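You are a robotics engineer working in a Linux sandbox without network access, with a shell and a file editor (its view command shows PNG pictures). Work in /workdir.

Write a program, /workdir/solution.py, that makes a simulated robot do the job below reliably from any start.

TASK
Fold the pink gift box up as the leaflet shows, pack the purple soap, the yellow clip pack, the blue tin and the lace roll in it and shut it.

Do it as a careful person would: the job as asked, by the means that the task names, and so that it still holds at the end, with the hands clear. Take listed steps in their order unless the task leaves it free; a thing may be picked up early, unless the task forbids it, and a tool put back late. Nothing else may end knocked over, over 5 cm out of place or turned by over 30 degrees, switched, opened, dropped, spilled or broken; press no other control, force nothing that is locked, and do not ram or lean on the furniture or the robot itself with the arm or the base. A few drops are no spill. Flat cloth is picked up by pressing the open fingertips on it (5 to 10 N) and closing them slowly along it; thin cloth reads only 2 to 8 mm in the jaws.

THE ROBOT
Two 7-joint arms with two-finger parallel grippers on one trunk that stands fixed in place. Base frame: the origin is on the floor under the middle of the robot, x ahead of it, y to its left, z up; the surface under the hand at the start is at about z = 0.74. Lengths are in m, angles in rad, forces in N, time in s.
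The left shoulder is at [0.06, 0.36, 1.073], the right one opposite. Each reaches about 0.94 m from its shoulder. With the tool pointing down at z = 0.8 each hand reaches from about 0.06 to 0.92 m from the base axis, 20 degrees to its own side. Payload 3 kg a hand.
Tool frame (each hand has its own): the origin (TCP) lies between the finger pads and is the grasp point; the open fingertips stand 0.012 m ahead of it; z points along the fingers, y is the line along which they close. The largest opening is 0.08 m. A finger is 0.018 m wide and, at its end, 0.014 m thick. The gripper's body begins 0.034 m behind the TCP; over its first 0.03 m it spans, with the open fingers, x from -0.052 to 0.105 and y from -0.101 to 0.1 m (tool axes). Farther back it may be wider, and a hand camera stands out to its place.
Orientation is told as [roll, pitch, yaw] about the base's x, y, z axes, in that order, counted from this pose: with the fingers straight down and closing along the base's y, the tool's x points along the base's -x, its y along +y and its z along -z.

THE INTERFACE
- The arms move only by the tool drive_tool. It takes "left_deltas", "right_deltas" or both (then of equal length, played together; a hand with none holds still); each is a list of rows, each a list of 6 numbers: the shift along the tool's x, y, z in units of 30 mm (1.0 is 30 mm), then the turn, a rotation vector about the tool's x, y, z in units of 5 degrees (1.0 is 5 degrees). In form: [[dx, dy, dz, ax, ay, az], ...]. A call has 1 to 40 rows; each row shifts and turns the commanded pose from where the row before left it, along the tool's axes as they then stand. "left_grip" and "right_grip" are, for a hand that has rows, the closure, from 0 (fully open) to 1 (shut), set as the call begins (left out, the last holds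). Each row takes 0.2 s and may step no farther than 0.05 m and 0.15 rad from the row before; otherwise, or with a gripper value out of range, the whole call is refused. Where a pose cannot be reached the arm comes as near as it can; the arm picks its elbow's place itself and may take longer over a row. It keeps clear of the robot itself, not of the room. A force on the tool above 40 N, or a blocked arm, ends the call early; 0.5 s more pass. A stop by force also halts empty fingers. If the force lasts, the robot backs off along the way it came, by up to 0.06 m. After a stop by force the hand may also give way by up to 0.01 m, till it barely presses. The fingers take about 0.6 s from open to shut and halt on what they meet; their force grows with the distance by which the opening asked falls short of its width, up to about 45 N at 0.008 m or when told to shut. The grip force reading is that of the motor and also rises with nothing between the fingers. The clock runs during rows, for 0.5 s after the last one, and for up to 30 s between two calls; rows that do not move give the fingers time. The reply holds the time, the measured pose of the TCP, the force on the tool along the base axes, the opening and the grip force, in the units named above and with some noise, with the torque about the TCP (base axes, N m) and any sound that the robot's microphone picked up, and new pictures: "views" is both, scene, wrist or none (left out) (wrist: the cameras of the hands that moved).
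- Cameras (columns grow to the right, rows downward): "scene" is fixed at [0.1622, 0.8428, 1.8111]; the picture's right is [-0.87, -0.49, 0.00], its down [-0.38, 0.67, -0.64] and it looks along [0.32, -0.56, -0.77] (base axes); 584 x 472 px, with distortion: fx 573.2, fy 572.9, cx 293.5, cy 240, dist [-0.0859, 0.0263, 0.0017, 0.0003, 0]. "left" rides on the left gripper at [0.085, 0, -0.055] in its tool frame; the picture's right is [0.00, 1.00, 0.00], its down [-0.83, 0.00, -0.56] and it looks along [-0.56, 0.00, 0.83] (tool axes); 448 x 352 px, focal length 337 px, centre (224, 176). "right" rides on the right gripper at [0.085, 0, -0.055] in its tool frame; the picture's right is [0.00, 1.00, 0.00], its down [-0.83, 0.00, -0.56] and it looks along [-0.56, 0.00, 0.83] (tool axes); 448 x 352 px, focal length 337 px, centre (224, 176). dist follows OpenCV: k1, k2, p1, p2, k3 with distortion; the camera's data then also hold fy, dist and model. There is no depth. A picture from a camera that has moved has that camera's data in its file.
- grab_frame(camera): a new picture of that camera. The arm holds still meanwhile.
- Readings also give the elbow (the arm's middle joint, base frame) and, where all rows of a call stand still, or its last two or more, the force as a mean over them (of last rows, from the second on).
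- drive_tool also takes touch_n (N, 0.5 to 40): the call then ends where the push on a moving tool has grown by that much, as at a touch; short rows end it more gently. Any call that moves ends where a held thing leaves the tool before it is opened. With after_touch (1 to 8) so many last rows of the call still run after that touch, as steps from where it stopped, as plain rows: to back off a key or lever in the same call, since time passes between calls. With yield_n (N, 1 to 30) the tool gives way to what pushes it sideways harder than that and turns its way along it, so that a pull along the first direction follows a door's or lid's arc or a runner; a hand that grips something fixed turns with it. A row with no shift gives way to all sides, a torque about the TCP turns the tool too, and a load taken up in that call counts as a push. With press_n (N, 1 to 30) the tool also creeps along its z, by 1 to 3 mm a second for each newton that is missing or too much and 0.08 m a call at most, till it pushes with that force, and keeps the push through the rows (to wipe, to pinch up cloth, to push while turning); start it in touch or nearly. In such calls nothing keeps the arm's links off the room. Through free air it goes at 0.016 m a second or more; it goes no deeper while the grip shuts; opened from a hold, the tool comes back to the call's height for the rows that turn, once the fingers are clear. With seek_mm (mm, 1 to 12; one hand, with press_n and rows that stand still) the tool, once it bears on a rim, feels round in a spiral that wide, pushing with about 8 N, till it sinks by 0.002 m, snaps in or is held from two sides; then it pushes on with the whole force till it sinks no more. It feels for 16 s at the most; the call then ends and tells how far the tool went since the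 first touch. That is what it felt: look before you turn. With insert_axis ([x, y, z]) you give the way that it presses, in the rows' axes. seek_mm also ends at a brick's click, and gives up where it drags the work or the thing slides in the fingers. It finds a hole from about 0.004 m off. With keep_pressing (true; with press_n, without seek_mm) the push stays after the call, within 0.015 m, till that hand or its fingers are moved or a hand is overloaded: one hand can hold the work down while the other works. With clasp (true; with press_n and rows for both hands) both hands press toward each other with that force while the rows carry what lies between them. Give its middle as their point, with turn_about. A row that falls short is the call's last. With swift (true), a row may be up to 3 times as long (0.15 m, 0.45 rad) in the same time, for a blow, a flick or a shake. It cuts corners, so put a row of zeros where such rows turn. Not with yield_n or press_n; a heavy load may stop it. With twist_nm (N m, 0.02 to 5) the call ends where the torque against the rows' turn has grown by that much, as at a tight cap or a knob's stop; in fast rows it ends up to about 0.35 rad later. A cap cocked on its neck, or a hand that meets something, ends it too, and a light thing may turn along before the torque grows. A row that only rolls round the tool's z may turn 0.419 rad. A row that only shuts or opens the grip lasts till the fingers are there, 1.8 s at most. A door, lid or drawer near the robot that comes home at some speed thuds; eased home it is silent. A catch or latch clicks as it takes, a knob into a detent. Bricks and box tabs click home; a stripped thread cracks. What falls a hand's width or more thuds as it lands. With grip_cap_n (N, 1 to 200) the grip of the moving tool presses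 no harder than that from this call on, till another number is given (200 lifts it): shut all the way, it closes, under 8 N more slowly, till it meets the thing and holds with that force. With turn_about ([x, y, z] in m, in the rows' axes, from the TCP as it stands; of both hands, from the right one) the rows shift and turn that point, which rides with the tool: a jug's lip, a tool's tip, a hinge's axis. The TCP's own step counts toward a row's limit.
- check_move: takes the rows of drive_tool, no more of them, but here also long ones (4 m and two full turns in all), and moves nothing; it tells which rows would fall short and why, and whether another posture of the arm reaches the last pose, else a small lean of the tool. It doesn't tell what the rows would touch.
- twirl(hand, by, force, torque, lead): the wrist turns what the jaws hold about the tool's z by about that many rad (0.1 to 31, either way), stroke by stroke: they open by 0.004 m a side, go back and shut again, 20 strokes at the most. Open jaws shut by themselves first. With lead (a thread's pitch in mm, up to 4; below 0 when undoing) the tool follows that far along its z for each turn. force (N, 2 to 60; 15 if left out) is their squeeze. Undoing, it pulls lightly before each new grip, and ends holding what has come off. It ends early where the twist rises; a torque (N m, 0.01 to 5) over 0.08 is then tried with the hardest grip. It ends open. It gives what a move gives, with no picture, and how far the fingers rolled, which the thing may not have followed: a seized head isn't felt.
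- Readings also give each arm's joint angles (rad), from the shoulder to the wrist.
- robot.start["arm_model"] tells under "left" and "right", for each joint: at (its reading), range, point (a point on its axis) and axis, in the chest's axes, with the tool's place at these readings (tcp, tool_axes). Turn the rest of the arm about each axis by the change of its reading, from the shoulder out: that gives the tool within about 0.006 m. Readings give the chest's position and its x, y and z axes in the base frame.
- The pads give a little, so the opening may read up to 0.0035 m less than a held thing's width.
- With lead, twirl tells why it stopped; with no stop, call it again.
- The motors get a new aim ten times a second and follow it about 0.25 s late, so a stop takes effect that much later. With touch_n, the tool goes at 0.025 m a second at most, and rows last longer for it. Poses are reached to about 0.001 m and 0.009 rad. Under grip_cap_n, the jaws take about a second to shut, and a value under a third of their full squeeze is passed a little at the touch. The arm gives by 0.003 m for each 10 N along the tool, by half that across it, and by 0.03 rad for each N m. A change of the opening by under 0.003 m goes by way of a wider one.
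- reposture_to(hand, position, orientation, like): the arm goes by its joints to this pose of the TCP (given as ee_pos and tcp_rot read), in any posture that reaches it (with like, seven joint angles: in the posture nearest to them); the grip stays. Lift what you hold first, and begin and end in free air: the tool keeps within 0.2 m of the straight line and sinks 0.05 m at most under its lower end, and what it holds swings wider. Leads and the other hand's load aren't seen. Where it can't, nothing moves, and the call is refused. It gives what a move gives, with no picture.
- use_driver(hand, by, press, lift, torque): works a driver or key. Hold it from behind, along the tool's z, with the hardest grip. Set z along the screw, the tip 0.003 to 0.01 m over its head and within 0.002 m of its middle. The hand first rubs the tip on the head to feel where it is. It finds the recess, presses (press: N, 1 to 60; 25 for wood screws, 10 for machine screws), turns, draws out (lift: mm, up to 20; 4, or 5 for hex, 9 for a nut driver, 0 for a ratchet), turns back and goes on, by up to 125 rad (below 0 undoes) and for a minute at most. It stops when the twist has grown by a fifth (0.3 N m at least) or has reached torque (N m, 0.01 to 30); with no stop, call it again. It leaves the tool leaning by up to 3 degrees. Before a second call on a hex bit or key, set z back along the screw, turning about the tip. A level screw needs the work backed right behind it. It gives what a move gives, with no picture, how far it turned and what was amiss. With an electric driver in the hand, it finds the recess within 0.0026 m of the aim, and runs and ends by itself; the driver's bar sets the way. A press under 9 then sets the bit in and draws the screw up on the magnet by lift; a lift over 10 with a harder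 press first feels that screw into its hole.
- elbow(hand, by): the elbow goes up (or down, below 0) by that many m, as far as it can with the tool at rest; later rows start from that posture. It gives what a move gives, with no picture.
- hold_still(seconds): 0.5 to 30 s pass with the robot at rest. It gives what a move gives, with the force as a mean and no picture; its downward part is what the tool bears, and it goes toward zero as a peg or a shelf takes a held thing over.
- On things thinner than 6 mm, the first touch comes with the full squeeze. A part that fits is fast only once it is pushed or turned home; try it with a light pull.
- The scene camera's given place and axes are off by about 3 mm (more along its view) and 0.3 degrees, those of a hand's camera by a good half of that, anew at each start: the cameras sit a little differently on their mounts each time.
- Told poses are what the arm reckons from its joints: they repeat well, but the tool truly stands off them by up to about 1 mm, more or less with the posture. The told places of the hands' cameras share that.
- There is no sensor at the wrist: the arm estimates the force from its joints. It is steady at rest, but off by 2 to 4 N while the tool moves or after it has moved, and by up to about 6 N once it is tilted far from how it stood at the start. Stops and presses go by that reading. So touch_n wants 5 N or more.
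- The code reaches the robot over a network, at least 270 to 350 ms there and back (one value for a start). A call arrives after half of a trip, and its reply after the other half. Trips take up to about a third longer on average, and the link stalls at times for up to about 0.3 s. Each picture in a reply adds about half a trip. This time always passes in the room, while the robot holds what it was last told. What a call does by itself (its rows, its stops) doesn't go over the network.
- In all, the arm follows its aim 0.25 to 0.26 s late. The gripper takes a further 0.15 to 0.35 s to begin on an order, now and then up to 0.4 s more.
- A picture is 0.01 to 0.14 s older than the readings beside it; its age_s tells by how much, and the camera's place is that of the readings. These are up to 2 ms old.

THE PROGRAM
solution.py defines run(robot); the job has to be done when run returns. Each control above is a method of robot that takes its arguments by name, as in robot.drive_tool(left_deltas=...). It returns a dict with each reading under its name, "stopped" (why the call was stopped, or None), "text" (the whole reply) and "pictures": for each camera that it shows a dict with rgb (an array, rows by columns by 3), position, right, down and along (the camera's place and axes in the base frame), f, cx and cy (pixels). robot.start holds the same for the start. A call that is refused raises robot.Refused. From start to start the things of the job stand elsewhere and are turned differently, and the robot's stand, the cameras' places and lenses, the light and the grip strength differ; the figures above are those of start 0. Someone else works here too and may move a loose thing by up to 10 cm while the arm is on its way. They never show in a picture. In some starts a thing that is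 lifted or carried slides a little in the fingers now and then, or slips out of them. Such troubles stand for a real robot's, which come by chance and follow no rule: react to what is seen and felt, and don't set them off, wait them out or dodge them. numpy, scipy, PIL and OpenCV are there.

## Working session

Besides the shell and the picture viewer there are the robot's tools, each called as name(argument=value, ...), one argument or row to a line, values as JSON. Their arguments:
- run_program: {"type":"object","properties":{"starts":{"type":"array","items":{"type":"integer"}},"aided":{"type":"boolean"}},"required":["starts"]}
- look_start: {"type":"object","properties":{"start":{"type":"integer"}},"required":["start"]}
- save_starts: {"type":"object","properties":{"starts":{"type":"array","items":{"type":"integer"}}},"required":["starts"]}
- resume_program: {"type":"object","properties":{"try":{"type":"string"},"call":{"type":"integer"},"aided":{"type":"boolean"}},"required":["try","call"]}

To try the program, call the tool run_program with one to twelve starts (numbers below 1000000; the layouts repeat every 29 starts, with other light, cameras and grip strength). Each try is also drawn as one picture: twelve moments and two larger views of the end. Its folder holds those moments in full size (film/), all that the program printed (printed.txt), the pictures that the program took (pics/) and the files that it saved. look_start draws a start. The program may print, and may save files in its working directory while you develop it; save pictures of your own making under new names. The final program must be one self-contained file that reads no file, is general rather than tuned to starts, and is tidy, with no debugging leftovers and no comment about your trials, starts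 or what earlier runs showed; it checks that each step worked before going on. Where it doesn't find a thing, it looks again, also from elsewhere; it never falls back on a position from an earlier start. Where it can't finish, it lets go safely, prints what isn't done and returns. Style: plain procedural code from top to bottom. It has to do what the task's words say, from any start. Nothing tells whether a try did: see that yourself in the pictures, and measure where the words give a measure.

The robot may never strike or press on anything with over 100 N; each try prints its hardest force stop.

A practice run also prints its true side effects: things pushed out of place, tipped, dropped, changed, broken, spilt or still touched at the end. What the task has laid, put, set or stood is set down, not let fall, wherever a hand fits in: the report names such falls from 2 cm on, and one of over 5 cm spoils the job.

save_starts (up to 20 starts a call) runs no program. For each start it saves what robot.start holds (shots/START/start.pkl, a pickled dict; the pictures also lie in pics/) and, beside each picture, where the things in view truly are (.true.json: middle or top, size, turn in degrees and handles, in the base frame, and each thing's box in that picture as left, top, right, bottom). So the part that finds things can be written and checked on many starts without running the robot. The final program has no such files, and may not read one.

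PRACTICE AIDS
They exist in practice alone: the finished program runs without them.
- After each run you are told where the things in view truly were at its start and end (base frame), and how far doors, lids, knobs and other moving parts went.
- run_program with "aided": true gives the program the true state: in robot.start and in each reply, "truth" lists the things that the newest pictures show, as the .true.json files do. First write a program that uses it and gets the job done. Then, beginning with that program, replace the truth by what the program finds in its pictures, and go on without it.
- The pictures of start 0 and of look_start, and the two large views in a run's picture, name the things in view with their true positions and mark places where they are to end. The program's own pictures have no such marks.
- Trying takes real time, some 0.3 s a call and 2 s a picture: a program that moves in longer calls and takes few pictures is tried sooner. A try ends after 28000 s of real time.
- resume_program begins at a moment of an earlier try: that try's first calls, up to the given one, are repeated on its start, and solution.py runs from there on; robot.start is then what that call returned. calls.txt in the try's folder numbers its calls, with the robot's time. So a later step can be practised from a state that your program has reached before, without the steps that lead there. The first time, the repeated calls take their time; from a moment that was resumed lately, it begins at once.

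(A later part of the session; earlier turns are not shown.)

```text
truly, at the end (base frame, m): pink gift box middle [0.468, 0.087, 0.741], turned -70.0 degrees; pink gift box right lid wing middle [0.5, 0.005, 0.772], turned to 87.8 degrees (shut 90.0, open 0.0); pink gift box left lid wing middle [0.44, 0.17, 0.772], turned to 87.7 degrees (shut 90.0, open 0.0); pink gift box right side middle [0.5, 0.001, 0.766], turned to 89.3 degrees (shut 90.0, open 0.0); pink gift box left side middle [0.437, 0.173, 0.766], turned to 89.2 degrees (shut 90.0, open 0.0); pink gift box left back ear middle [0.505, 0.169, 0.766], turned to 90.0 degrees (shut 90.0, open 0.0); pink gift box right front ear middle [0.43, 0.006, 0.766], turned to 89.6 degrees (shut 90.0, open 0.0); pink gift box wall top middle [0.408, 0.065, 0.791], turned to 81.1 degrees (shut 90.0, open 0.0); pink gift box lid middle [0.472, 0.089, 0.79], turned to 90.2 degrees (shut 90.0, open 0.0); pink gift box lid flap middle [0.418, 0.069, 0.769], turned to 99.4 degrees (shut 90.0, open 0.0); pink gift box back wall middle [0.53, 0.11, 0.766], turned to 90.5 degrees (shut 90.0, open 0.0); pink gift box inner wall middle [0.412, 0.066, 0.767], turned to 98.0 degrees (shut 90.0, open 0.0); pink gift box front wall middle [0.405, 0.064, 0.766], turned to 89.5 degrees (shut 90.0, open 0.0); board of goods middle [0.414, -0.248, 0.744], turned 88.0 degrees; box leaflet middle [0.863, 0.049, 0.873], turned -91.0 degrees
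truly, parts that move: pink gift box front wall turns from 90 (shut) to 0 (open) degrees: -0 at the start, -0.3 to 90.5 on the way, 89.5 at the end; pink gift box wall top turns from 90 (shut) to 0 (open) degrees: -0 at the start, -0 to 97.1 on the way, 81.1 at the end; pink gift box inner wall turns from 90 (shut) to 0 (open) degrees: -0 at the start, -0 to 108.8 on the way, 98 at the end; pink gift box left front ear turns from 90 (shut) to 0 (open) degrees: -0 at the start, -2.2 to 151.6 on the way, 89.6 at the end; pink gift box left side turns from 90 (shut) to 0 (open) degrees: 0 at the start, -0.1 to 135.5 on the way, 89.2 at the end; pink gift box right front ear turns from 90 (shut) to 0 (open) degrees: -0 at the start, -3.3 to 153.6 on the way, 89.6 at the end; pink gift box right side turns from 90 (shut) to 0 (open) degrees: 0 at the start, 0 to 136.1 on the way, 89.3 at the end; pink gift box back wall turns from 90 (shut) to 0 (open) degrees: -0 at the start, -0.6 to 90.5 on the way, 90.5 at the end
The box is folded, packed and shut.

start 42: the program ran to its end; ended at 1061 s after 363 calls; force stops 0; side effects: none; picture: runs/088_start42/film.png
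truly, at the start (base frame, m): pink gift box middle [0.5, 0.16, 0.741], turned -20.0 degrees; purple soap middle [0.545, -0.148, 0.757], turned 14.0 degrees; pink gift box inside top [0.501, 0.162, 0.743], turned -20.0 degrees; yellow clip pack middle [0.627, -0.128, 0.756], turned 14.0 degrees; blue tin middle [0.649, -0.217, 0.757], turned 14.0 degrees; lace roll middle [0.567, -0.237, 0.757], turned 14.0 degrees; pink gift box back wall middle [0.531, 0.246, 0.741], turned to -0.0 degrees (shut 90.0, open 0.0); pink gift box lid middle [0.56, 0.327, 0.741], turned to -0.0 degrees (shut 90.0, open 0.0); pink gift box right back ear middle [0.64, 0.207, 0.741], turned to 0.0 degrees (shut 90.0, open 0.0); pink gift box left back ear middle [0.421, 0.285, 0.741], turned to 0.0 degrees (shut 90.0, open 0.0); pink gift box right side middle [0.61, 0.121, 0.741], turned to 0.0 degrees (shut 90.0, open 0.0); pink gift box left side middle [0.391, 0.199, 0.741], turned to -0.0 degrees (shut 90.0, open 0.0); pink gift box right lid wing middle [0.66, 0.295, 0.741], turned to 0.0 degrees (shut 90.0, open 0.0); pink gift box front wall middle [0.469, 0.074, 0.741], turned to -0.0 degrees (shut 90.0, open 0.0); pink gift box left lid wing middle [0.461, 0.365, 0.741], turned to 0.0 degrees (shut 90.0, open 0.0); pink gift box wall top middle [0.46, 0.048, 0.741], turned to -0.0 degrees (shut 90.0, open 0.0)
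truly, at the end (base frame, m): pink gift box middle [0.485, 0.079, 0.741], turned -69.0 degrees; pink gift box left lid wing middle [0.456, 0.162, 0.772], turned to 87.7 degrees (shut 90.0, open 0.0); pink gift box right lid wing middle [0.518, -0.003, 0.772], turned to 87.8 degrees (shut 90.0, open 0.0); pink gift box left side middle [0.452, 0.165, 0.766], turned to 89.2 degrees (shut 90.0, open 0.0); pink gift box right side middle [0.517, -0.007, 0.766], turned to 89.4 degrees (shut 90.0, open 0.0); pink gift box right front ear middle [0.447, -0.002, 0.766], turned to 89.6 degrees (shut 90.0, open 0.0); pink gift box left back ear middle [0.521, 0.161, 0.766], turned to 90.4 degrees (shut 90.0, open 0.0); pink gift box wall top middle [0.425, 0.056, 0.791], turned to 82.7 degrees (shut 90.0, open 0.0); pink gift box lid middle [0.489, 0.081, 0.79], turned to 90.3 degrees (shut 90.0, open 0.0); pink gift box lid flap middle [0.435, 0.06, 0.77], turned to 98.5 degrees (shut 90.0, open 0.0); pink gift box inner wall middle [0.429, 0.058, 0.767], turned to 96.4 degrees (shut 90.0, open 0.0); pink gift box front wall middle [0.422, 0.055, 0.766], turned to 89.5 degrees (shut 90.0, open 0.0); pink gift box back wall middle [0.547, 0.102, 0.766], turned to 90.0 degrees (shut 90.0, open 0.0); board of goods middle [0.597, -0.18, 0.744], turned 14.0 degrees
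truly, parts that move: pink gift box back wall turns from 90 (shut) to 0 (open) degrees: -0 at the start, -0.8 to 90.5 on the way, 90 at the end; pink gift box lid turns from 90 (shut) to 0 (open) degrees: -0 at the start, -0.1 to 90.3 on the way, 90.3 at the end; pink gift box right back ear turns from 90 (shut) to 0 (open) degrees: 0 at the start, -3 to 152.3 on the way, 90 at the end; pink gift box left back ear turns from 90 (shut) to 0 (open) degrees: 0 at the start, -1.6 to 149.8 on the way, 90.4 at the end; pink gift box right side turns from 90 (shut) to 0 (open) degrees: 0 at the start, 0 to 136 on the way, 89.4 at the end; pink gift box left side turns from 90 (shut) to 0 (open) degrees: -0 at the start, -0 to 135.1 on the way, 89.2 at the end; pink gift box right lid wing turns from 90 (shut) to 0 (open) degrees: 0 at the start, 0 to 100.7 on the way, 87.8 at the end; pink gift box front wall turns from 90 (shut) to 0 (open) degrees: -0 at the start, -0.2 to 90.6 on the way, 89.5 at the end
The box is folded, packed and shut.

start 46: the program ran to its end; ended at 1214 s after 406 calls; force stops 0; side effects: none; picture: runs/088_start46/film.png
truly, at the start (base frame, m): pink gift box middle [0.631, 0.223, 0.741], turned 13.0 degrees; purple soap middle [0.498, -0.2, 0.757], turned 45.0 degrees; pink gift box inside top [0.63, 0.225, 0.743], turned 13.0 degrees; yellow clip pack middle [0.557, -0.14, 0.756], turned 45.0 degrees; blue tin middle [0.621, -0.204, 0.757], turned 45.0 degrees; lace roll middle [0.562, -0.264, 0.757], turned 45.0 degrees; board of goods middle [0.558, -0.2, 0.744], turned 45.0 degrees; pink gift box left side middle [0.518, 0.196, 0.741], turned to 0.0 degrees (shut 90.0, open 0.0); pink gift box left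 front ear middle [0.539, 0.106, 0.741], turned to -0.0 degrees (shut 90.0, open 0.0); pink gift box front wall middle [0.652, 0.134, 0.741], turned to -0.0 degrees (shut 90.0, open 0.0); pink gift box left back ear middle [0.497, 0.284, 0.741], turned to 0.0 degrees (shut 90.0, open 0.0); pink gift box wall top middle [0.658, 0.107, 0.741], turned to -0.0 degrees (shut 90.0, open 0.0); pink gift box inner wall middle [0.664, 0.08, 0.741], turned to -0.0 degrees (shut 90.0, open 0.0); pink gift box back wall middle [0.61, 0.312, 0.741], turned to -0.0 degrees (shut 90.0, open 0.0); pink gift box left lid wing middle [0.487, 0.374, 0.741], turned to 0.0 degrees (shut 90.0, open 0.0); pink gift box right side middle [0.744, 0.25, 0.741], turned to 0.0 degrees (shut 90.0, open 0.0)
truly, at the end (base frame, m): pink gift box middle [0.484, 0.088, 0.741], turned -70.0 degrees; pink gift box left lid wing middle [0.456, 0.171, 0.772], turned to 87.7 degrees (shut 90.0, open 0.0); pink gift box right lid wing middle [0.515, 0.006, 0.772], turned to 88.0 degrees (shut 90.0, open 0.0); pink gift box left side middle [0.452, 0.175, 0.766], turned to 89.2 degrees (shut 90.0, open 0.0); pink gift box right side middle [0.514, 0.002, 0.766], turned to 90.5 degrees (shut 90.0, open 0.0); pink gift box left back ear middle [0.521, 0.17, 0.766], turned to 89.6 degrees (shut 90.0, open 0.0); pink gift box right front ear middle [0.445, 0.008, 0.766], turned to 89.6 degrees (shut 90.0, open 0.0); pink gift box wall top middle [0.424, 0.067, 0.791], turned to 80.5 degrees (shut 90.0, open 0.0); pink gift box lid middle [0.488, 0.09, 0.79], turned to 90.4 degrees (shut 90.0, open 0.0); pink gift box lid flap middle [0.434, 0.07, 0.77], turned to 100.3 degrees (shut 90.0, open 0.0); pink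 gift box inner wall middle [0.427, 0.068, 0.768], turned to 98.6 degrees (shut 90.0, open 0.0); pink gift box back wall middle [0.546, 0.111, 0.766], turned to 89.9 degrees (shut 90.0, open 0.0); pink gift box front wall middle [0.421, 0.066, 0.766], turned to 89.5 degrees (shut 90.0, open 0.0); board of goods middle [0.558, -0.2, 0.744], turned 45.0 degrees
truly, parts that move: pink gift box left side turns from 90 (shut) to 0 (open) degrees: 0 at the start, 0 to 134 on the way, 89.2 at the end; pink gift box left front ear turns from 90 (shut) to 0 (open) degrees: -0 at the start, -0 to 151.6 on the way, 89.6 at the end; pink gift box front wall turns from 90 (shut) to 0 (open) degrees: -0 at the start, -0 to 90.4 on the way, 89.5 at the end; pink gift box left back ear turns from 90 (shut) to 0 (open) degrees: 0 at the start, -0.4 to 149.6 on the way, 89.6 at the end; pink gift box wall top turns from 90 (shut) to 0 (open) degrees: -0 at the start, -0 to 97.6 on the way, 80.5 at the end; pink gift box inner wall turns from 90 (shut) to 0 (open) degrees: -0 at the start, -0 to 100.2 on the way, 98.6 at the end; pink gift box back wall turns from 90 (shut) to 0 (open) degrees: -0 at the start, -0.5 to 90.5 on the way, 89.9 at the end; pink gift box left lid wing turns from 90 (shut) to 0 (open) degrees: 0 at the start, 0 to 99.6 on the way, 87.7 at the end
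purple soap: a finger came down on something
The box is folded, packed and shut.

start 47: the program ran to its end; ended at 1180 s after 398 calls; force stops 0; side effects: none; picture: runs/088_start47/film.png
truly, at the start (base frame, m): pink gift box middle [0.616, 0.093, 0.741], turned 82.0 degrees; purple soap middle [0.601, -0.242, 0.757], turned 167.0 degrees; pink gift box inside top [0.615, 0.093, 0.743], turned 82.0 degrees; yellow clip pack middle [0.519, -0.222, 0.756], turned 167.0 degrees; blue tin middle [0.54, -0.134, 0.757], turned 167.0 degrees; lace roll middle [0.622, -0.153, 0.757], turned 167.0 degrees; pink gift box back wall middle [0.526, 0.106, 0.741], turned to -0.0 degrees (shut 90.0, open 0.0); pink gift box right side middle [0.633, 0.208, 0.741], turned to 0.0 degrees (shut 90.0, open 0.0); pink gift box right back ear middle [0.543, 0.221, 0.741], turned to 0.0 degrees (shut 90.0, open 0.0); board of goods middle [0.57, -0.19, 0.744], turned 167.0 degrees; pink gift box front wall middle [0.707, 0.08, 0.741], turned to -0.0 degrees (shut 90.0, open 0.0); pink gift box lid middle [0.441, 0.118, 0.741], turned to -0.0 degrees (shut 90.0, open 0.0); pink gift box left side middle [0.6, -0.022, 0.741], turned to 0.0 degrees (shut 90.0, open 0.0); pink gift box left back ear middle [0.51, -0.009, 0.741], turned to 0.0 degrees (shut 90.0, open 0.0); pink gift box wall top middle [0.734, 0.076, 0.741], turned to -0.0 degrees (shut 90.0, open 0.0); pink gift box right front ear middle [0.724, 0.195, 0.741], turned to -0.0 degrees (shut 90.0, open 0.0)
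truly, at the end (base frame, m): pink gift box middle [0.485, 0.089, 0.741], turned -71.0 degrees; pink gift box left lid wing middle [0.459, 0.172, 0.772], turned to 87.7 degrees (shut 90.0, open 0.0); pink gift box right lid wing middle [0.516, 0.006, 0.772], turned to 87.8 degrees (shut 90.0, open 0.0); pink gift box right side middle [0.515, 0.002, 0.766], turned to 89.7 degrees (shut 90.0, open 0.0); pink gift box left side middle [0.455, 0.175, 0.766], turned to 89.3 degrees (shut 90.0, open 0.0); pink gift box right front ear middle [0.445, 0.009, 0.766], turned to 89.6 degrees (shut 90.0, open 0.0); pink gift box left back ear middle [0.524, 0.17, 0.766], turned to 89.6 degrees (shut 90.0, open 0.0); pink gift box wall top middle [0.425, 0.068, 0.791], turned to 80.9 degrees (shut 90.0, open 0.0); pink gift box lid middle [0.49, 0.09, 0.791], turned to 90.3 degrees (shut 90.0, open 0.0); pink gift box lid flap middle [0.435, 0.071, 0.771], turned to 99.9 degrees (shut 90.0, open 0.0); pink gift box inner wall middle [0.429, 0.069, 0.767], turned to 98.2 degrees (shut 90.0, open 0.0); pink gift box front wall middle [0.422, 0.067, 0.766], turned to 89.5 degrees (shut 90.0, open 0.0); pink gift box back wall middle [0.548, 0.11, 0.766], turned to 89.6 degrees (shut 90.0, open 0.0); board of goods middle [0.57, -0.19, 0.744], turned 167.0 degrees
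truly, parts that move: pink gift box back wall turns from 90 (shut) to 0 (open) degrees: -0 at the start, -0.7 to 90.5 on the way, 89.6 at the end; pink gift box right side turns from 90 (shut) to 0 (open) degrees: 0 at the start, 0 to 135.2 on the way, 89.7 at the end; pink gift box right back ear turns from 90 (shut) to 0 (open) degrees: 0 at the start, -1.8 to 149.4 on the way, 89.6 at the end; pink gift box front wall turns from 90 (shut) to 0 (open) degrees: -0 at the start, -0.1 to 90.7 on the way, 89.5 at the end; pink gift box lid turns from 90 (shut) to 0 (open) degrees: -0 at the start, -0.1 to 90.3 on the way, 90.3 at the end; pink gift box left side turns from 90 (shut) to 0 (open) degrees: 0 at the start, 0 to 135.1 on the way, 89.3 at the end; pink gift box left back ear turns from 90 (shut) to 0 (open) degrees: 0 at the start, -1.5 to 151.1 on the way, 89.6 at the end; pink gift box wall top turns from 90 (shut) to 0 (open) degrees: -0 at the start, -0 to 85.7 on the way, 80.9 at the end
blue tin: stopped in row 10 (left hand): the held thing left the tool; the commanded pose is now the measured one
The box is folded, packed and shut.

start 48: the program ran to its end; ended at 1121 s after 386 calls; force stops 0; side effects: none; picture: runs/088_start48/film.png
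truly, at the start (base frame, m): pink gift box middle [0.415, 0.099, 0.741], turned -78.0 degrees; purple soap middle [0.46, -0.327, 0.757], turned 138.0 degrees; pink gift box inside top [0.416, 0.099, 0.743], turned -78.0 degrees; yellow clip pack middle [0.398, -0.27, 0.756], turned 138.0 degrees; blue tin middle [0.46, -0.203, 0.757], turned 138.0 degrees; lace roll middle [0.522, -0.26, 0.757], turned 138.0 degrees; board of goods middle [0.458, -0.267, 0.744], turned 138.0 degrees; pink gift box right back ear middle [0.527, 0.004, 0.741], turned to 0.0 degrees (shut 90.0, open 0.0); pink gift box back wall middle [0.504, 0.117, 0.741], turned to -0.0 degrees (shut 90.0, open 0.0); pink gift box right side middle [0.438, -0.015, 0.741], turned to 0.0 degrees (shut 90.0, open 0.0); pink gift box right lid wing middle [0.612, 0.033, 0.741], turned to 0.0 degrees (shut 90.0, open 0.0); pink gift box lid middle [0.588, 0.135, 0.741], turned to -0.0 degrees (shut 90.0, open 0.0); pink gift box right front ear middle [0.348, -0.033, 0.741], turned to -0.0 degrees (shut 90.0, open 0.0); pink gift box front wall middle [0.325, 0.08, 0.741], turned to -0.0 degrees (shut 90.0, open 0.0); pink gift box left back ear middle [0.48, 0.231, 0.741], turned to 0.0 degrees (shut 90.0, open 0.0); pink gift box wall top middle [0.298, 0.075, 0.741], turned to -0.0 degrees (shut 90.0, open 0.0)
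truly, at the end (base frame, m): pink gift box middle [0.454, 0.092, 0.741], turned -72.0 degrees; pink gift box left lid wing middle [0.428, 0.176, 0.772], turned to 87.7 degrees (shut 90.0, open 0.0); pink gift box right lid wing middle [0.484, 0.01, 0.772], turned to 87.8 degrees (shut 90.0, open 0.0); pink gift box left side middle [0.425, 0.179, 0.766], turned to 89.2 degrees (shut 90.0, open 0.0); pink gift box right side middle [0.483, 0.005, 0.766], turned to 89.6 degrees (shut 90.0, open 0.0); pink gift box left back ear middle [0.494, 0.173, 0.766], turned to 89.7 degrees (shut 90.0, open 0.0); pink gift box right front ear middle [0.414, 0.013, 0.766], turned to 89.6 degrees (shut 90.0, open 0.0); pink gift box wall top middle [0.394, 0.072, 0.791], turned to 82.5 degrees (shut 90.0, open 0.0); pink gift box lid middle [0.459, 0.094, 0.79], turned to 90.1 degrees (shut 90.0, open 0.0); pink gift box lid flap middle [0.404, 0.076, 0.771], turned to 100.4 degrees (shut 90.0, open 0.0); pink gift box inner wall middle [0.397, 0.073, 0.767], turned to 96.6 degrees (shut 90.0, open 0.0); pink gift box front wall middle [0.391, 0.071, 0.766], turned to 89.5 degrees (shut 90.0, open 0.0); pink gift box back wall middle [0.517, 0.113, 0.766], turned to 90.0 degrees (shut 90.0, open 0.0); board of goods middle [0.458, -0.267, 0.744], turned 138.0 degrees
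truly, parts that move: pink gift box right back ear turns from 90 (shut) to 0 (open) degrees: 0 at the start, -1 to 149.9 on the way, 89.6 at the end; pink gift box back wall turns from 90 (shut) to 0 (open) degrees: -0 at the start, -0.6 to 90.5 on the way, 90 at the end; pink gift box right side turns from 90 (shut) to 0 (open) degrees: 0 at the start, 0 to 134.8 on the way, 89.6 at the end; pink gift box right lid wing turns from 90 (shut) to 0 (open) degrees: 0 at the start, 0 to 97.1 on the way, 87.8 at the end; pink gift box lid turns from 90 (shut) to 0 (open) degrees: -0 at the start, -0.1 to 90.1 on the way, 90.1 at the end; pink gift box right front ear turns from 90 (shut) to 0 (open) degrees: -0 at the start, -1.1 to 151.8 on the way, 89.6 at the end; pink gift box front wall turns from 90 (shut) to 0 (open) degrees: -0 at the start, -0.1 to 90.5 on the way, 89.5 at the end; pink gift box left back ear turns from 90 (shut) to 0 (open) degrees: 0 at the start, -2.7 to 151.3 on the way, 89.7 at the end
purple soap: the jaws did not close on it squarely
The box is folded, packed and shut.

start 49: the program ran to its end; ended at 1192 s after 406 calls; force stops 0; side effects: none; picture: runs/088_start49/film.png
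truly, at the start (base frame, m): pink gift box middle [0.507, 0.323, 0.741], turned 51.0 degrees; purple soap middle [0.521, -0.179, 0.757], turned -161.0 degrees; pink gift box inside top [0.505, 0.324, 0.743], turned 51.0 degrees; yellow clip pack middle [0.442, -0.206, 0.756], turned -161.0 degrees; blue tin middle [0.412, -0.12, 0.757], turned -161.0 degrees; lace roll middle [0.492, -0.093, 0.757], turned -161.0 degrees; pink gift box left side middle [0.433, 0.233, 0.741], turned to 0.0 degrees (shut 90.0, open 0.0); pink gift box front wall middle [0.577, 0.265, 0.741], turned to -0.0 degrees (shut 90.0, open 0.0); board of goods middle [0.468, -0.152, 0.744], turned -161.0 degrees; pink gift box wall top middle [0.599, 0.247, 0.741], turned to -0.0 degrees (shut 90.0, open 0.0); pink gift box left front ear middle [0.505, 0.174, 0.741], turned to -0.0 degrees (shut 90.0, open 0.0); pink gift box back wall middle [0.436, 0.38, 0.741], turned to -0.0 degrees (shut 90.0, open 0.0); pink gift box left back ear middle [0.363, 0.29, 0.741], turned to 0.0 degrees (shut 90.0, open 0.0); pink gift box inner wall middle [0.62, 0.23, 0.741], turned to -0.0 degrees (shut 90.0, open 0.0); pink gift box right side middle [0.58, 0.412, 0.741], turned to 0.0 degrees (shut 90.0, open 0.0); pink gift box right front ear middle [0.652, 0.354, 0.741], turned to -0.0 degrees (shut 90.0, open 0.0)
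truly, at the end (base frame, m): pink gift box middle [0.457, 0.088, 0.741], turned -72.0 degrees; pink gift box right lid wing middle [0.486, 0.005, 0.772], turned to 87.7 degrees (shut 90.0, open 0.0); pink gift box left lid wing middle [0.431, 0.172, 0.772], turned to 87.7 degrees (shut 90.0, open 0.0); pink gift box right side middle [0.486, 0.001, 0.766], turned to 89.4 degrees (shut 90.0, open 0.0); pink gift box left side middle [0.428, 0.175, 0.766], turned to 89.1 degrees (shut 90.0, open 0.0); pink gift box left back ear middle [0.496, 0.169, 0.766], turned to 90.0 degrees (shut 90.0, open 0.0); pink gift box right front ear middle [0.416, 0.009, 0.766], turned to 89.6 degrees (shut 90.0, open 0.0); board of goods middle [0.468, -0.152, 0.744], turned -161.0 degrees; pink gift box wall top middle [0.397, 0.068, 0.791], turned to 82.8 degrees (shut 90.0, open 0.0); pink gift box lid middle [0.461, 0.089, 0.791], turned to 89.6 degrees (shut 90.0, open 0.0); pink gift box lid flap middle [0.407, 0.071, 0.771], turned to 100.7 degrees (shut 90.0, open 0.0); pink gift box inner wall middle [0.4, 0.069, 0.767], turned to 96.3 degrees (shut 90.0, open 0.0); pink gift box front wall middle [0.393, 0.067, 0.766], turned to 89.5 degrees (shut 90.0, open 0.0); pink gift box back wall middle [0.52, 0.109, 0.766], turned to 90.3 degrees (shut 90.0, open 0.0); box leaflet middle [0.866, 0.238, 0.873], turned -91.0 degrees
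truly, parts that move: pink gift box left side turns from 90 (shut) to 0 (open) degrees: 0 at the start, 0 to 135.3 on the way, 89.1 at the end; pink gift box front wall turns from 90 (shut) to 0 (open) degrees: -0 at the start, -0.1 to 90.5 on the way, 89.5 at the end; pink gift box wall top turns from 90 (shut) to 0 (open) degrees: -0 at the start, -0 to 98.1 on the way, 82.8 at the end; pink gift box left front ear turns from 90 (shut) to 0 (open) degrees: -0 at the start, -1.9 to 150.7 on the way, 89.6 at the end; pink gift box back wall turns from 90 (shut) to 0 (open) degrees: -0 at the start, -0.6 to 90.5 on the way, 90.3 at the end; pink gift box left back ear turns from 90 (shut) to 0 (open) degrees: 0 at the start, -1.8 to 150.3 on the way, 90 at the end; pink gift box inner wall turns from 90 (shut) to 0 (open) degrees: -0 at the start, -0 to 108.1 on the way, 96.3 at the end; pink gift box right side turns from 90 (shut) to 0 (open) degrees: 0 at the start, 0 to 137 on the way, 89.4 at the end
on the way to a look: the left arm fell short
The box is folded, packed and shut.

start 50: the program ran to its end; ended at 1151 s after 378 calls; force stops 0; side effects: none; picture: runs/088_start50/film.png
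truly, at the start (base frame, m): pink gift box middle [0.608, 0.079, 0.741], turned 28.0 degrees; purple soap middle [0.477, -0.31, 0.757], turned 102.0 degrees; pink gift box inside top [0.607, 0.08, 0.743], turned 28.0 degrees; yellow clip pack middle [0.46, -0.228, 0.756], turned 102.0 degrees; blue tin middle [0.549, -0.21, 0.757], turned 102.0 degrees; lace roll middle [0.566, -0.292, 0.757], turned 102.0 degrees; pink gift box right side middle [0.711, 0.133, 0.741], turned to 0.0 degrees (shut 90.0, open 0.0); pink gift box right back ear middle [0.668, 0.213, 0.741], turned to 0.0 degrees (shut 90.0, open 0.0); pink gift box back wall middle [0.566, 0.16, 0.741], turned to -0.0 degrees (shut 90.0, open 0.0); board of goods middle [0.51, -0.261, 0.744], turned 102.0 degrees; pink gift box right front ear middle [0.754, 0.051, 0.741], turned to -0.0 degrees (shut 90.0, open 0.0); pink gift box right lid wing middle [0.617, 0.287, 0.741], turned to 0.0 degrees (shut 90.0, open 0.0); pink gift box front wall middle [0.651, -0.002, 0.741], turned to -0.0 degrees (shut 90.0, open 0.0); pink gift box lid middle [0.526, 0.236, 0.741], turned to -0.0 degrees (shut 90.0, open 0.0); pink gift box wall top middle [0.664, -0.027, 0.741], turned to -0.0 degrees (shut 90.0, open 0.0); pink gift box left side middle [0.505, 0.025, 0.741], turned to 0.0 degrees (shut 90.0, open 0.0)
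truly, at the end (base frame, m): pink gift box middle [0.481, 0.086, 0.741], turned -71.0 degrees; pink gift box left lid wing middle [0.455, 0.17, 0.772], turned to 88.0 degrees (shut 90.0, open 0.0); pink gift box right lid wing middle [0.512, 0.004, 0.772], turned to 87.9 degrees (shut 90.0, open 0.0); pink gift box left side middle [0.452, 0.173, 0.766], turned to 90.6 degrees (shut 90.0, open 0.0); pink gift box right side middle [0.511, 0.0, 0.766], turned to 90.1 degrees (shut 90.0, open 0.0); pink gift box left back ear middle [0.521, 0.167, 0.766], turned to 89.6 degrees (shut 90.0, open 0.0); pink gift box right front ear middle [0.442, 0.007, 0.766], turned to 89.6 degrees (shut 90.0, open 0.0); pink gift box wall top middle [0.421, 0.066, 0.791], turned to 81.6 degrees (shut 90.0, open 0.0); pink gift box lid middle [0.486, 0.088, 0.79], turned to 90.4 degrees (shut 90.0, open 0.0); pink gift box lid flap middle [0.431, 0.069, 0.771], turned to 98.8 degrees (shut 90.0, open 0.0); pink gift box inner wall middle [0.425, 0.067, 0.767], turned to 97.5 degrees (shut 90.0, open 0.0); pink gift box back wall middle [0.545, 0.108, 0.766], turned to 89.6 degrees (shut 90.0, open 0.0); pink gift box front wall middle [0.418, 0.065, 0.766], turned to 89.5 degrees (shut 90.0, open 0.0); board of goods middle [0.51, -0.261, 0.744], turned 102.0 degrees
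truly, parts that move: pink gift box right side turns from 90 (shut) to 0 (open) degrees: 0 at the start, 0 to 136 on the way, 90.1 at the end; pink gift box right back ear turns from 90 (shut) to 0 (open) degrees: 0 at the start, -3 to 149.5 on the way, 90 at the end; pink gift box back wall turns from 90 (shut) to 0 (open) degrees: -0 at the start, -0.6 to 90.5 on the way, 89.6 at the end; pink gift box right front ear turns from 90 (shut) to 0 (open) degrees: -0 at the start, -3 to 151.1 on the way, 89.6 at the end; pink gift box right lid wing turns from 90 (shut) to 0 (open) degrees: 0 at the start, 0 to 97.1 on the way, 87.9 at the end; pink gift box front wall turns from 90 (shut) to 0 (open) degrees: -0 at the start, -0.2 to 90.5 on the way, 89.5 at the end; pink gift box lid turns from 90 (shut) to 0 (open) degrees: -0 at the start, -0.1 to 90.4 on the way, 90.4 at the end; pink gift box wall top turns from 90 (shut) to 0 (open) degrees: -0 at the start, -0 to 98.3 on the way, 81.6 at the end
lace roll: a finger came down on something
The box is folded, packed and shut.
```

```bash
cd /workdir; rm -rf old/src_088; cp -r src old/src_088; for s in 46 48 50 47 49; do echo "== $s"; grep -n -B9 -A6 '!!' runs/088_start$s/log.txt | grep -v CHECK | cut -c1-170 | head -24; done
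```

```text
== 46
353-350 t=1027 l[-30.8 -21.1 215.6] F[0 1 0] o80 r[ 293.5 -180.7  259.6] F[-2  0 -1] o80
354-  find v55 c350 L3 in[-56.1 -19.2] y0 err[-0.2 -0.3]
355-   box v55 c350 t=1027 at[517,100,-69] mm=0.000 err[-0.5,-0.1,0.5]
356-purple soap (call 350, real 875)
357-351 t=1032 l[-382.7   70.8  260.5] F[ 2  0 -1] o80 r[ 274.3 -123.7  214.9] F[0 0 1] o80
358-  find v56 c351 L8 [ 497.  -200.8   45.4] err[-1.  -0.8]
359-354 t=1040 l[-382.8   71.8  259.6] F[3 1 0] o80 r[ 273.9 -125.1  115.6] F[-2 -1  1] o80
360-355 t=1043 r[ 274.2 -124.    37.9] F[-1  2  0] o80
361-356 t=1045 r[ 273.5 -124.5   25.6] F[-1  1 -1] o80 STOP stopped in row 5 (right hand): the force on the tool changed by as much as was asked; the commanded pose now l
362:!! purple soap: a finger came down on something
363-357 t=1048 r[ 274.3 -124.4  190.5] F[0 0 0] o80
364-358 t=1053 l[-382.8   71.7  259.6] F[2 1 0] o80 r[ 275.4 -125.2  214.3] F[-1  3  1] o80
365-  find v58 c358 L8 [ 564.8 -236.6   48.7] err[-1.2 -0.6]
366-361 t=1061 l[-382.8   71.8  259.6] F[ 2 -1  0] o80 r[331.8 -73.6 115.1] F[-1  0  0] o80
367-362 t=1063 r[332.  -73.8  38.2] F[ 0  1 -1] o80
368-363 t=1065 r[331.8 -73.7  10.5] F[-1  3  0] o80
--
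403-399 t=1183 l[ -0.2 -25.1 149.7] F[ 1 -1 -1] o4 r[ 328.  -152.2  259.7] F[ 1  0 -1] o80
404-400 t=1185 l[ -0.3 -25.2 115. ] F[ 1  1 -1] o4
405-401 t=1190 l[  0.3 -24.9  52.2] F[0 0 1] o4
406-402 t=1199 l[  0.2 -24.9  51.9] F[1 1 0] o4 r[ 328.1 -152.3  259.7] F[1 0 0] o80
407-403 t=1201 l[ -0.3 -24.7  62.5] F[ 0  1 -1] o4
408-404 t=1202 l[ -0.1 -24.8 100.1] F[1 1 0] o4
409-405 t=1208 l[  0.1 -25.  100. ] F[ 1  1 -1] o4 r[ 328.1 -152.3  259.7] F[0 0 1] o80
== 48
325-  find v51 c321 L3 in[-57.3 -20.3] y-0 err[-0.4 -0.6]
326-   box v51 c321 t=915 at[474,137,-49] mm=0.000 err[-0.6,-0.7,-0.2] LFE=81/90
327-purple soap (call 321, real 789)
328-322 t=920 l[-320.   244.6  260.1] F[ 0 -3 -1] o80 r[ 342.9 -314.   216.8] F[ 1 -1  1] o80
329-  find v52 c322 L8 [ 461.5 -326.7  138.2] err[1.5 0.3]
330-325 t=926 l[-320.2  244.   259.8] F[-1  0  0] o80 r[ 342.2 -313.4  115.3] F[ 0 -1  0] o80
331-326 t=928 r[ 342.6 -313.6   37.9] F[ 0 -1  0] o80
332-327 t=930 r[ 342.3 -312.9   10.6] F[ 0 -1  0] o80
333-328 t=936 r[ 342.1 -313.    10.6] F[ 0 -1  0] o0/23
334:!! purple soap: the jaws did not close on it squarely
335-329 t=938 r[ 342.2 -312.9   10.7] F[ 0 -1  0] o24
336-330 t=941 r[ 342.5 -313.3  189.7] F[ 0  1 -1] o24
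337-331 t=945 l[-319.8  244.   259.7] F[ 0 -2  0] o80 r[ 342.3 -313.2  214.7] F[ 0 -1  0] o80
338-  find v54 c331 L8 [ 456.9 -238.9  153.6] err[ 1.9 -0.9]
339-334 t=951 l[-319.8  244.2  259.6] F[1 1 1] o80 r[ 273.  -259.2  115.4] F[ 0 -1  1] o80
340-335 t=953 r[ 272.2 -259.3   36.6] F[ 0 -1  1] o80
--
384-379 t=1091 l[  0.4 -25.9 150.5] F[-2  0  0] o4 r[ 340.5 -119.1  259.5] F[ 1 -1  0] o80
385-380 t=1093 l[  0.4 -26.4 115.7] F[-1 -1  1] o4
386-381 t=1098 l[ -0.3 -25.8  52.5] F[ 0 -1  2] o4
387-382 t=1107 l[ -0.3 -25.8  52.2] F[0 0 1] o4 r[ 340.3 -118.9  259.4] F[-1  0  0] o80
388-383 t=1108 l[ -0.1 -24.8  63. ] F[ 0  0 -1] o4
389-384 t=1110 l[ -0.7 -25.  100.8] F[-1 -1  0] o4
390-385 t=1115 l[ -0.2 -25.  101.1] F[-1 -1  1] o4 r[ 340.4 -118.7  259.3] F[ 0  0 -2] o80
== 50
269-269 t=797 l[ 34.5   5.5 214.4] F[2 0 1] o80 r[ 272.6 -298.1  259.7] F[-1  1  1] o80
270-  find v38 c269 L3 in[59.9  6.5] y0 err[ 1.3 -1.6]
271-   box v38 c269 t=797 at[566,55,-59] mm=0.000 err[-0.1,-1.5,-0.1] RFE=82/90
272-lace roll (call 269, real 659)
273-270 t=802 l[-398.6  103.2  260. ] F[0 1 0] o80 r[ 297.9 -178.9  214.6] F[ 0 -1  0] o80
274-  find v39 c270 L8 [ 565.7 -292.2  517.6] err[-0.3 -0.2]
275-273 t=811 l[-398.   103.4  260.1] F[-1  2  2] o80 r[ 297.3 -178.4  115.2] F[1 0 0] o66
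276-274 t=814 r[ 297.7 -178.    38.3] F[-2 -1 -1] o66
277-275 t=816 r[ 298.1 -178.7   26.3] F[ 0 -1  0] o66 STOP stopped in row 4 (right hand): the force on the tool changed by as much as was asked; the commanded pose now li
278:!! lace roll: a finger came down on something
279-276 t=819 r[ 298.1 -178.6  189. ] F[ 0 -2 -2] o66
280-277 t=824 l[-397.9  103.3  260.1] F[ 0  1 -1] o80 r[ 298.3 -178.1  214.7] F[ 0 -2  0] o80
281-  find v41 c277 L8 [ 546.6 -268.5  307.2] err[-0.4 -0.5]
282-280 t=832 l[-398.   103.6  260. ] F[-1  1  0] o80 r[ 268.  -183.3  115.6] F[-1  0  1] o66
283-281 t=835 r[ 267.2 -182.5   38.6] F[ 0 -1  1] o66
284-282 t=837 r[ 268.1 -182.    11.1] F[-1 -2  0] o66
--
377-371 t=1120 l[ -0.3 -24.8 150.6] F[1 1 0] o4 r[ 330.6 -147.   260.2] F[ 0 -1 -2] o80
378-372 t=1122 l[ -0.3 -24.9 115.3] F[1 1 1] o4
379-373 t=1127 l[ -0.4 -25.2  52.3] F[-1  0  2] o4
380-374 t=1136 l[ -0.1 -25.2  52.3] F[0 0 2] o4 r[ 330.5 -147.1  260.2] F[ 0 -1 -1] o80
381-375 t=1138 l[  0.2 -24.8  62.7] F[1 0 1] o4
382-376 t=1139 l[ -0.  -24.9 101.4] F[1 0 0] o4
383-377 t=1145 l[  0.2 -24.8 101.3] F[0 1 0] o4 r[ 330.5 -147.1  260.2] F[-1 -3 -1] o80
== 47
317-  find v44 c310 L8 [ 540.2 -134.4    0.2] err[ 0.2 -0.4]
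318-313 t=901 l[ 251.  -125.1  115.8] F[0 2 0] o66 r[ 455.3 -417.4  259.6] F[ 0  1 -1] o80
319-314 t=903 l[ 250.7 -123.    37.8] F[-1  1  2] o66
320-315 t=905 l[ 250.2 -122.9   10.9] F[0 1 2] o66
321-316 t=910 l[ 250.  -122.8   10.7] F[0 1 1] o46/13
322-317 t=912 l[129.1 -78.9 100.5] F[-2  0  1] o30 r[ 454.5 -416.4  260.6] F[0 1 2] o80 STOP stopped in row 10 (left hand): the held thing left the tool; the commanded po
323-318 t=915 l[129.9 -79.6 100.1] F[1 0 0] o0 r[ 455.4 -417.3  259.8] F[1 1 0] o80
324-319 t=920 l[-127.8  175.6  218. ] F[-1  1  0] o80 r[131.3 -44.9 218.7] F[-1  0  0] o80
325-  look v46 c319 t=920 at[473,137,-50] mm=0.000 err[0.5,0.4,-0.8]
326:!! blue tin: stopped in row 10 (left hand): the held thing left the tool; the commanded pose is now the measured one
327-320 t=925 l[-321.3  241.4  258.2] F[-1  2  0] o80 r[130.1 -80.  214.2] F[1 0 1] o80
328-  find v47 c320 L8 [ 530.2 -101.8  120.3] err[ 0.2 -0.8]
329-323 t=934 l[ 220.  -110.9  116. ] F[-1  1  2] o66 r[ 442.  -405.5  259.9] F[0 0 0] o80
330-324 t=936 l[ 218.5 -109.7   37.6] F[-1  3  0] o66
331-325 t=938 l[ 218.7 -108.8   11.3] F[-2  0  1] o66
332-326 t=942 l[ 218.7 -108.6   11.3] F[-1  1  0] o46/12
--
399-391 t=1149 l[ -0.1 -25.3 150.5] F[-1  2  1] o5 r[ 329.5 -147.6  259.5] F[ 0  1 -1] o80
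400-392 t=1151 l[  0.5 -25.2 115.2] F[-1  2  0] o5
401-393 t=1156 l[  0.6 -25.3  52.4] F[-2  0  2] o5
402-394 t=1165 l[  0.6 -25.3  52.3] F[-1  0  2] o5 r[ 329.6 -147.6  259.6] F[0 0 1] o80
403-395 t=1167 l[  0.3 -25.6  63.3] F[0 1 0] o5
404-396 t=1168 l[  0.  -25.7 101.1] F[0 1 1] o5
405-397 t=1174 l[  0.1 -25.6 101. ] F[0 1 0] o5 r[ 329.6 -147.6  259.6] F[ 0  2 -1] o80
== 49
52-  carry [468. 140. -50.]
53-51 t=142 l[-108.4    0.3   88.6] F[-1  1 -1] o40 r[-431.1 -275.6  260.1] F[0 0 1] o80
54-52 t=144 l[-96.3  -0.3  27.5] F[-1  1 -1] o40
55-53 t=146 l[-96.2  -0.1  26.6] F[-1  2  0] o3/42
56-54 t=155 l[-148.3    8.4   27. ] F[-1  1  0] o3/42
57-55 t=157 l[-95.9   0.   27. ] F[-1 -1 -1] o30
58-56 t=158 l[-106.     0.4   78. ] F[-1  0 -1] o30 q5=-125
59-57 t=160 l[-105.8    0.1  183.6] F[ 0 -2 -2] o80 q5=-164 r[ 237.5 -223.3  260. ] F[-1  2  1] o80 left hand out of reach, approached as far as the arm can: row 3 (row 3
60:!! on the way to a look: the left arm fell short
61-58 t=161 l[-108.2   -0.2  188.4] F[-1 -2 -1] o80 q5=-165 left hand out of reach, approached as far as the arm can: row 1 (row 1: joint 5, 6 at its end (1 is at the sho
62-59 UNWIND left [  57.    2.  -43.  137. -165.  -32.   43.] [   4.  -24.   22.  167.   30.   28. -142.] None t=167
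63-61 t=171 l[-130.4  163.7  220.1] F[-1 -2 -2] o80 r[130.2 -55.  219.9] F[0 0 1] o80
64-  look v9 c61 t=171 at[470,140,-50] mm=0.000 err[0.2,0.1,-0.1] RFE=-1/-1
66-65 t=182 l[-107.7   52.2   90.3] F[ 1 -2  0] o40 r[  95.5 -112.    89.7] F[-1  1  0] o40
--
405-399 t=1162 l[ -0.  -25.1 150.8] F[ 0 -1  0] o5 r[ 337.6 -118.5  260.1] F[-2  0  1] o80
406-400 t=1164 l[  0.1 -25.7 115.5] F[ 0 -1  1] o5
407-401 t=1169 l[  0.5 -25.1  52.6] F[0 1 1] o5
408-402 t=1178 l[  0.4 -25.4  52.3] F[0 0 0] o5 r[ 337.6 -118.6  260.1] F[0 0 0] o80
409-403 t=1180 l[ -0.6 -25.3  63.2] F[ 0 -1 -1] o5
410-404 t=1181 l[ -0.3 -25.2 100.7] F[1 0 0] o5
411-405 t=1187 l[ -0.  -25.4 100.9] F[1 0 1] o5 r[ 337.6 -118.6  260.1] F[-1 -2  0] o80
412-406 t=1192 l[-161.5   59.6  219.9] F[ 0 -1  0] o80 r[161.1 -47.7 220.1] F[-2 -1  0] o80
413-  look v66 c406 t=1192 at[456,88,-71] mm=0.000 err[-0.6,-0.1,0.6] BW=89 L=93/90 LF=104 RBE=75/90 RW=88/88 LW=88/88
```

```bash
cd /workdir; for d in runs/088_*; do echo "$d: $(grep -c '  carry' $d/log.txt) carries, $(grep -c UNWIND $d/log.txt) unwinds, $(grep -c STOP $d/log.txt) stops;  $(grep '  look' $d/log.txt | wc -l) looks; max mm $(grep -o 'mm=[0-9.]*' $d/log.txt | sort | tail -1)"; grep '  look' $d/log.txt | tail -1 | cut -c1-150; done
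```

```text
runs/088_start29: 4 carries, 2 unwinds, 3 stops;  18 looks; max mm mm=0.000
  look v63 c383 t=1122 at[489,80,-72] mm=0.000 err[0.4,-0.5,0.2] BW=88 L=93/92 LF=102 RW=88/88 LW=88/88
runs/088_start31: 4 carries, 0 unwinds, 0 stops;  17 looks; max mm mm=0.001
  look v62 c363 t=1079 at[473,90,-73] mm=0.000 err[-0.1,-0.7,-0.7] BW=90 L=90/90 LF=103 RW=88/88 LW=88/88
runs/088_start35: 5 carries, 3 unwinds, 0 stops;  18 looks; max mm mm=0.001
  look v62 c376 t=1133 at[476,95,-70] mm=0.000 err[0.8,0.2,-0.6] BW=88/89 L=93/92 LF=103/99 RW=88/88 LW=88/88
runs/088_start39: 4 carries, 2 unwinds, 0 stops;  17 looks; max mm mm=0.008
  look v60 c365 t=1091 at[488,87,-70] mm=0.000 err[-0.4,-0.2,-0.4] BW=89 L=91/90 LF=104 RW=88/88 LW=88/88
runs/088_start40: 5 carries, 3 unwinds, 1 stops;  18 looks; max mm mm=0.003
  look v64 c412 t=1226 at[467,86,-70] mm=0.000 err[-0.9,-1.0,-0.1] BW=89 L=93/90 LF=105/99 RBE=75/90 RW=88/88 LW=88/88
runs/088_start42: 4 carries, 0 unwinds, 0 stops;  17 looks; max mm mm=0.004
  look v60 c363 t=1060 at[485,79,-69] mm=0.003 err[-0.2,0.4,-0.4] BW=90 L=93/90 LF=103/98 RW=88/88 LW=88/88
runs/088_start46: 4 carries, 3 unwinds, 1 stops;  18 looks; max mm mm=0.001
  look v66 c406 t=1214 at[483,88,-70] mm=0.000 err[-0.6,-0.3,-0.2] BW=89 L=91/90 LF=103 RW=88/88 LW=88/88
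runs/088_start47: 4 carries, 1 unwinds, 3 stops;  18 looks; max mm mm=0.001
  look v63 c398 t=1179 at[485,88,-71] mm=0.001 err[0.4,-0.7,-0.3] BW=90 L=92/90 LF=103/100 RW=88/88 LW=88/88
runs/088_start48: 5 carries, 3 unwinds, 0 stops;  18 looks; max mm mm=0.001
  look v64 c386 t=1120 at[455,92,-72] mm=0.000 err[0.9,0.0,0.3] BW=89 L=92/90 LF=102/100 RW=88/88 LFE=81/90 LW=88/88
runs/088_start49: 7 carries, 3 unwinds, 0 stops;  20 looks; max mm mm=0.004
  look v66 c406 t=1192 at[456,88,-71] mm=0.000 err[-0.6,-0.1,0.6] BW=89 L=93/90 LF=104 RBE=75/90 RW=88/88 LW=88/88
runs/088_start50: 4 carries, 2 unwinds, 1 stops;  17 looks; max mm mm=0.000
  look v63 c378 t=1150 at[482,86,-71] mm=0.000 err[0.9,0.5,-0.1] BW=88 L=91/90 LF=103/99 RFE=82/90 RW=88/88 LW=88/88
runs/088_start67: 5 carries, 2 unwinds, 1 stops;  18 looks; max mm mm=0.002
  look v62 c378 t=1144 at[468,116,-74] mm=0.000 err[-0.9,-0.7,0.2] BW=88 L=93/90 LF=104 RW=88/88 LW=88/88
```

```bash
cd /workdir; cat tmp/sub.py; cat tmp/lv.py; grep -n "size\b\|size\[" src/p*.py | cut -c1-160; grep -h -A8 "held thing left" runs/088_start29/log.txt | grep -E "find|STOP" | cut -c1-150; grep -B8 "held thing left" runs/088_start29/log.txt | grep find
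```

```text
def sub(f,*pairs):
    s=open(f).read()
    for a,b in pairs:
        assert s.count(a)==1,(f,a,s.count(a))
        s=s.replace(a,b)
    open(f,'w').write(s)
import sys,pickle,glob,time,json
exec(''.join(open(f'/workdir/src/p{p}.py').read() for p in (1,2,3,4,5)))
np.set_printoptions(precision=1,suppress=True,linewidth=200)
exec('def overlay'+open('/workdir/tmp/tv.py').read().split('def overlay')[1].split('def load')[0])
def load(f):
    d=pickle.load(open(f,'rb')); vars(state).update(d['state']); state.step=d['step']; state.calls=d['calls']
    return new_views()
def truth():
    tr=state.reply.get('truth') or []; tr=tr['things'] if isinstance(tr,dict) else tr
    return {t['name']:t for t in tr}
src/p2.py:198:            if inside.size:
src/p2.py:353:def good_kind(size, across, drop, slot, zone):
src/p2.py:354:    """Its size, the size that the jaws span, where it is set down, where it is pushed and the room it may take."""
src/p2.py:355:    return SimpleNamespace(size=size, round=size[0] == size[1], across=across, drop=drop, slot=slot, zone=zone)
src/p2.py:372:    width, length, _ = GOODS[name].size
src/p2.py:406:    height = level + GOODS[name].size[2]
src/p2.py:427:    masks, height = colour_masks(view), GOODS[name].size[2]
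src/p3.py:162:    return np.min([np.linalg.norm(a - b, axis=-1) - size - more for a, size in left for b, more in right], 0)
src/p5.py:16:    return apply(on_table(lying.place), good_rim(name, lying.level + GOODS[name].size[2]))
src/p5.py:73:    return (90, 270) if GOODS[name].across == GOODS[name].size[0] else (0, 180)
src/p5.py:80:    shifts = (0,) if kind.round else np.linspace(-1, 1, 5) * (sum(kind.size[:2]) - kind.across - 22) / 2
src/p5.py:205:    behind = np.array([-np.sign(slot[0]) * (GOODS[name].size[0] + NEARLY_SHUT + 28) / 2, 0])
325 t=935 l[-323.8  243.   260.3] F[-1  2 -1] o80 r[201.4  30.8  98.4] F[0 1 1] o42 STOP stopped in row 10 (right hand): the held thing left the tool;
  find v53 c328 L8 [695.2 -55.7  96.7] err[-0.8  0.3]
333 t=957 l[291.4  38.1   7.3] F[0 2 0] o80 STOP stopped in row 7 (left hand): the force on the tool changed by as much as was asked; the commanded po
  find v50 c318 L8 [724.4 -81.   91.6] err[ 1.4 -2. ]
```

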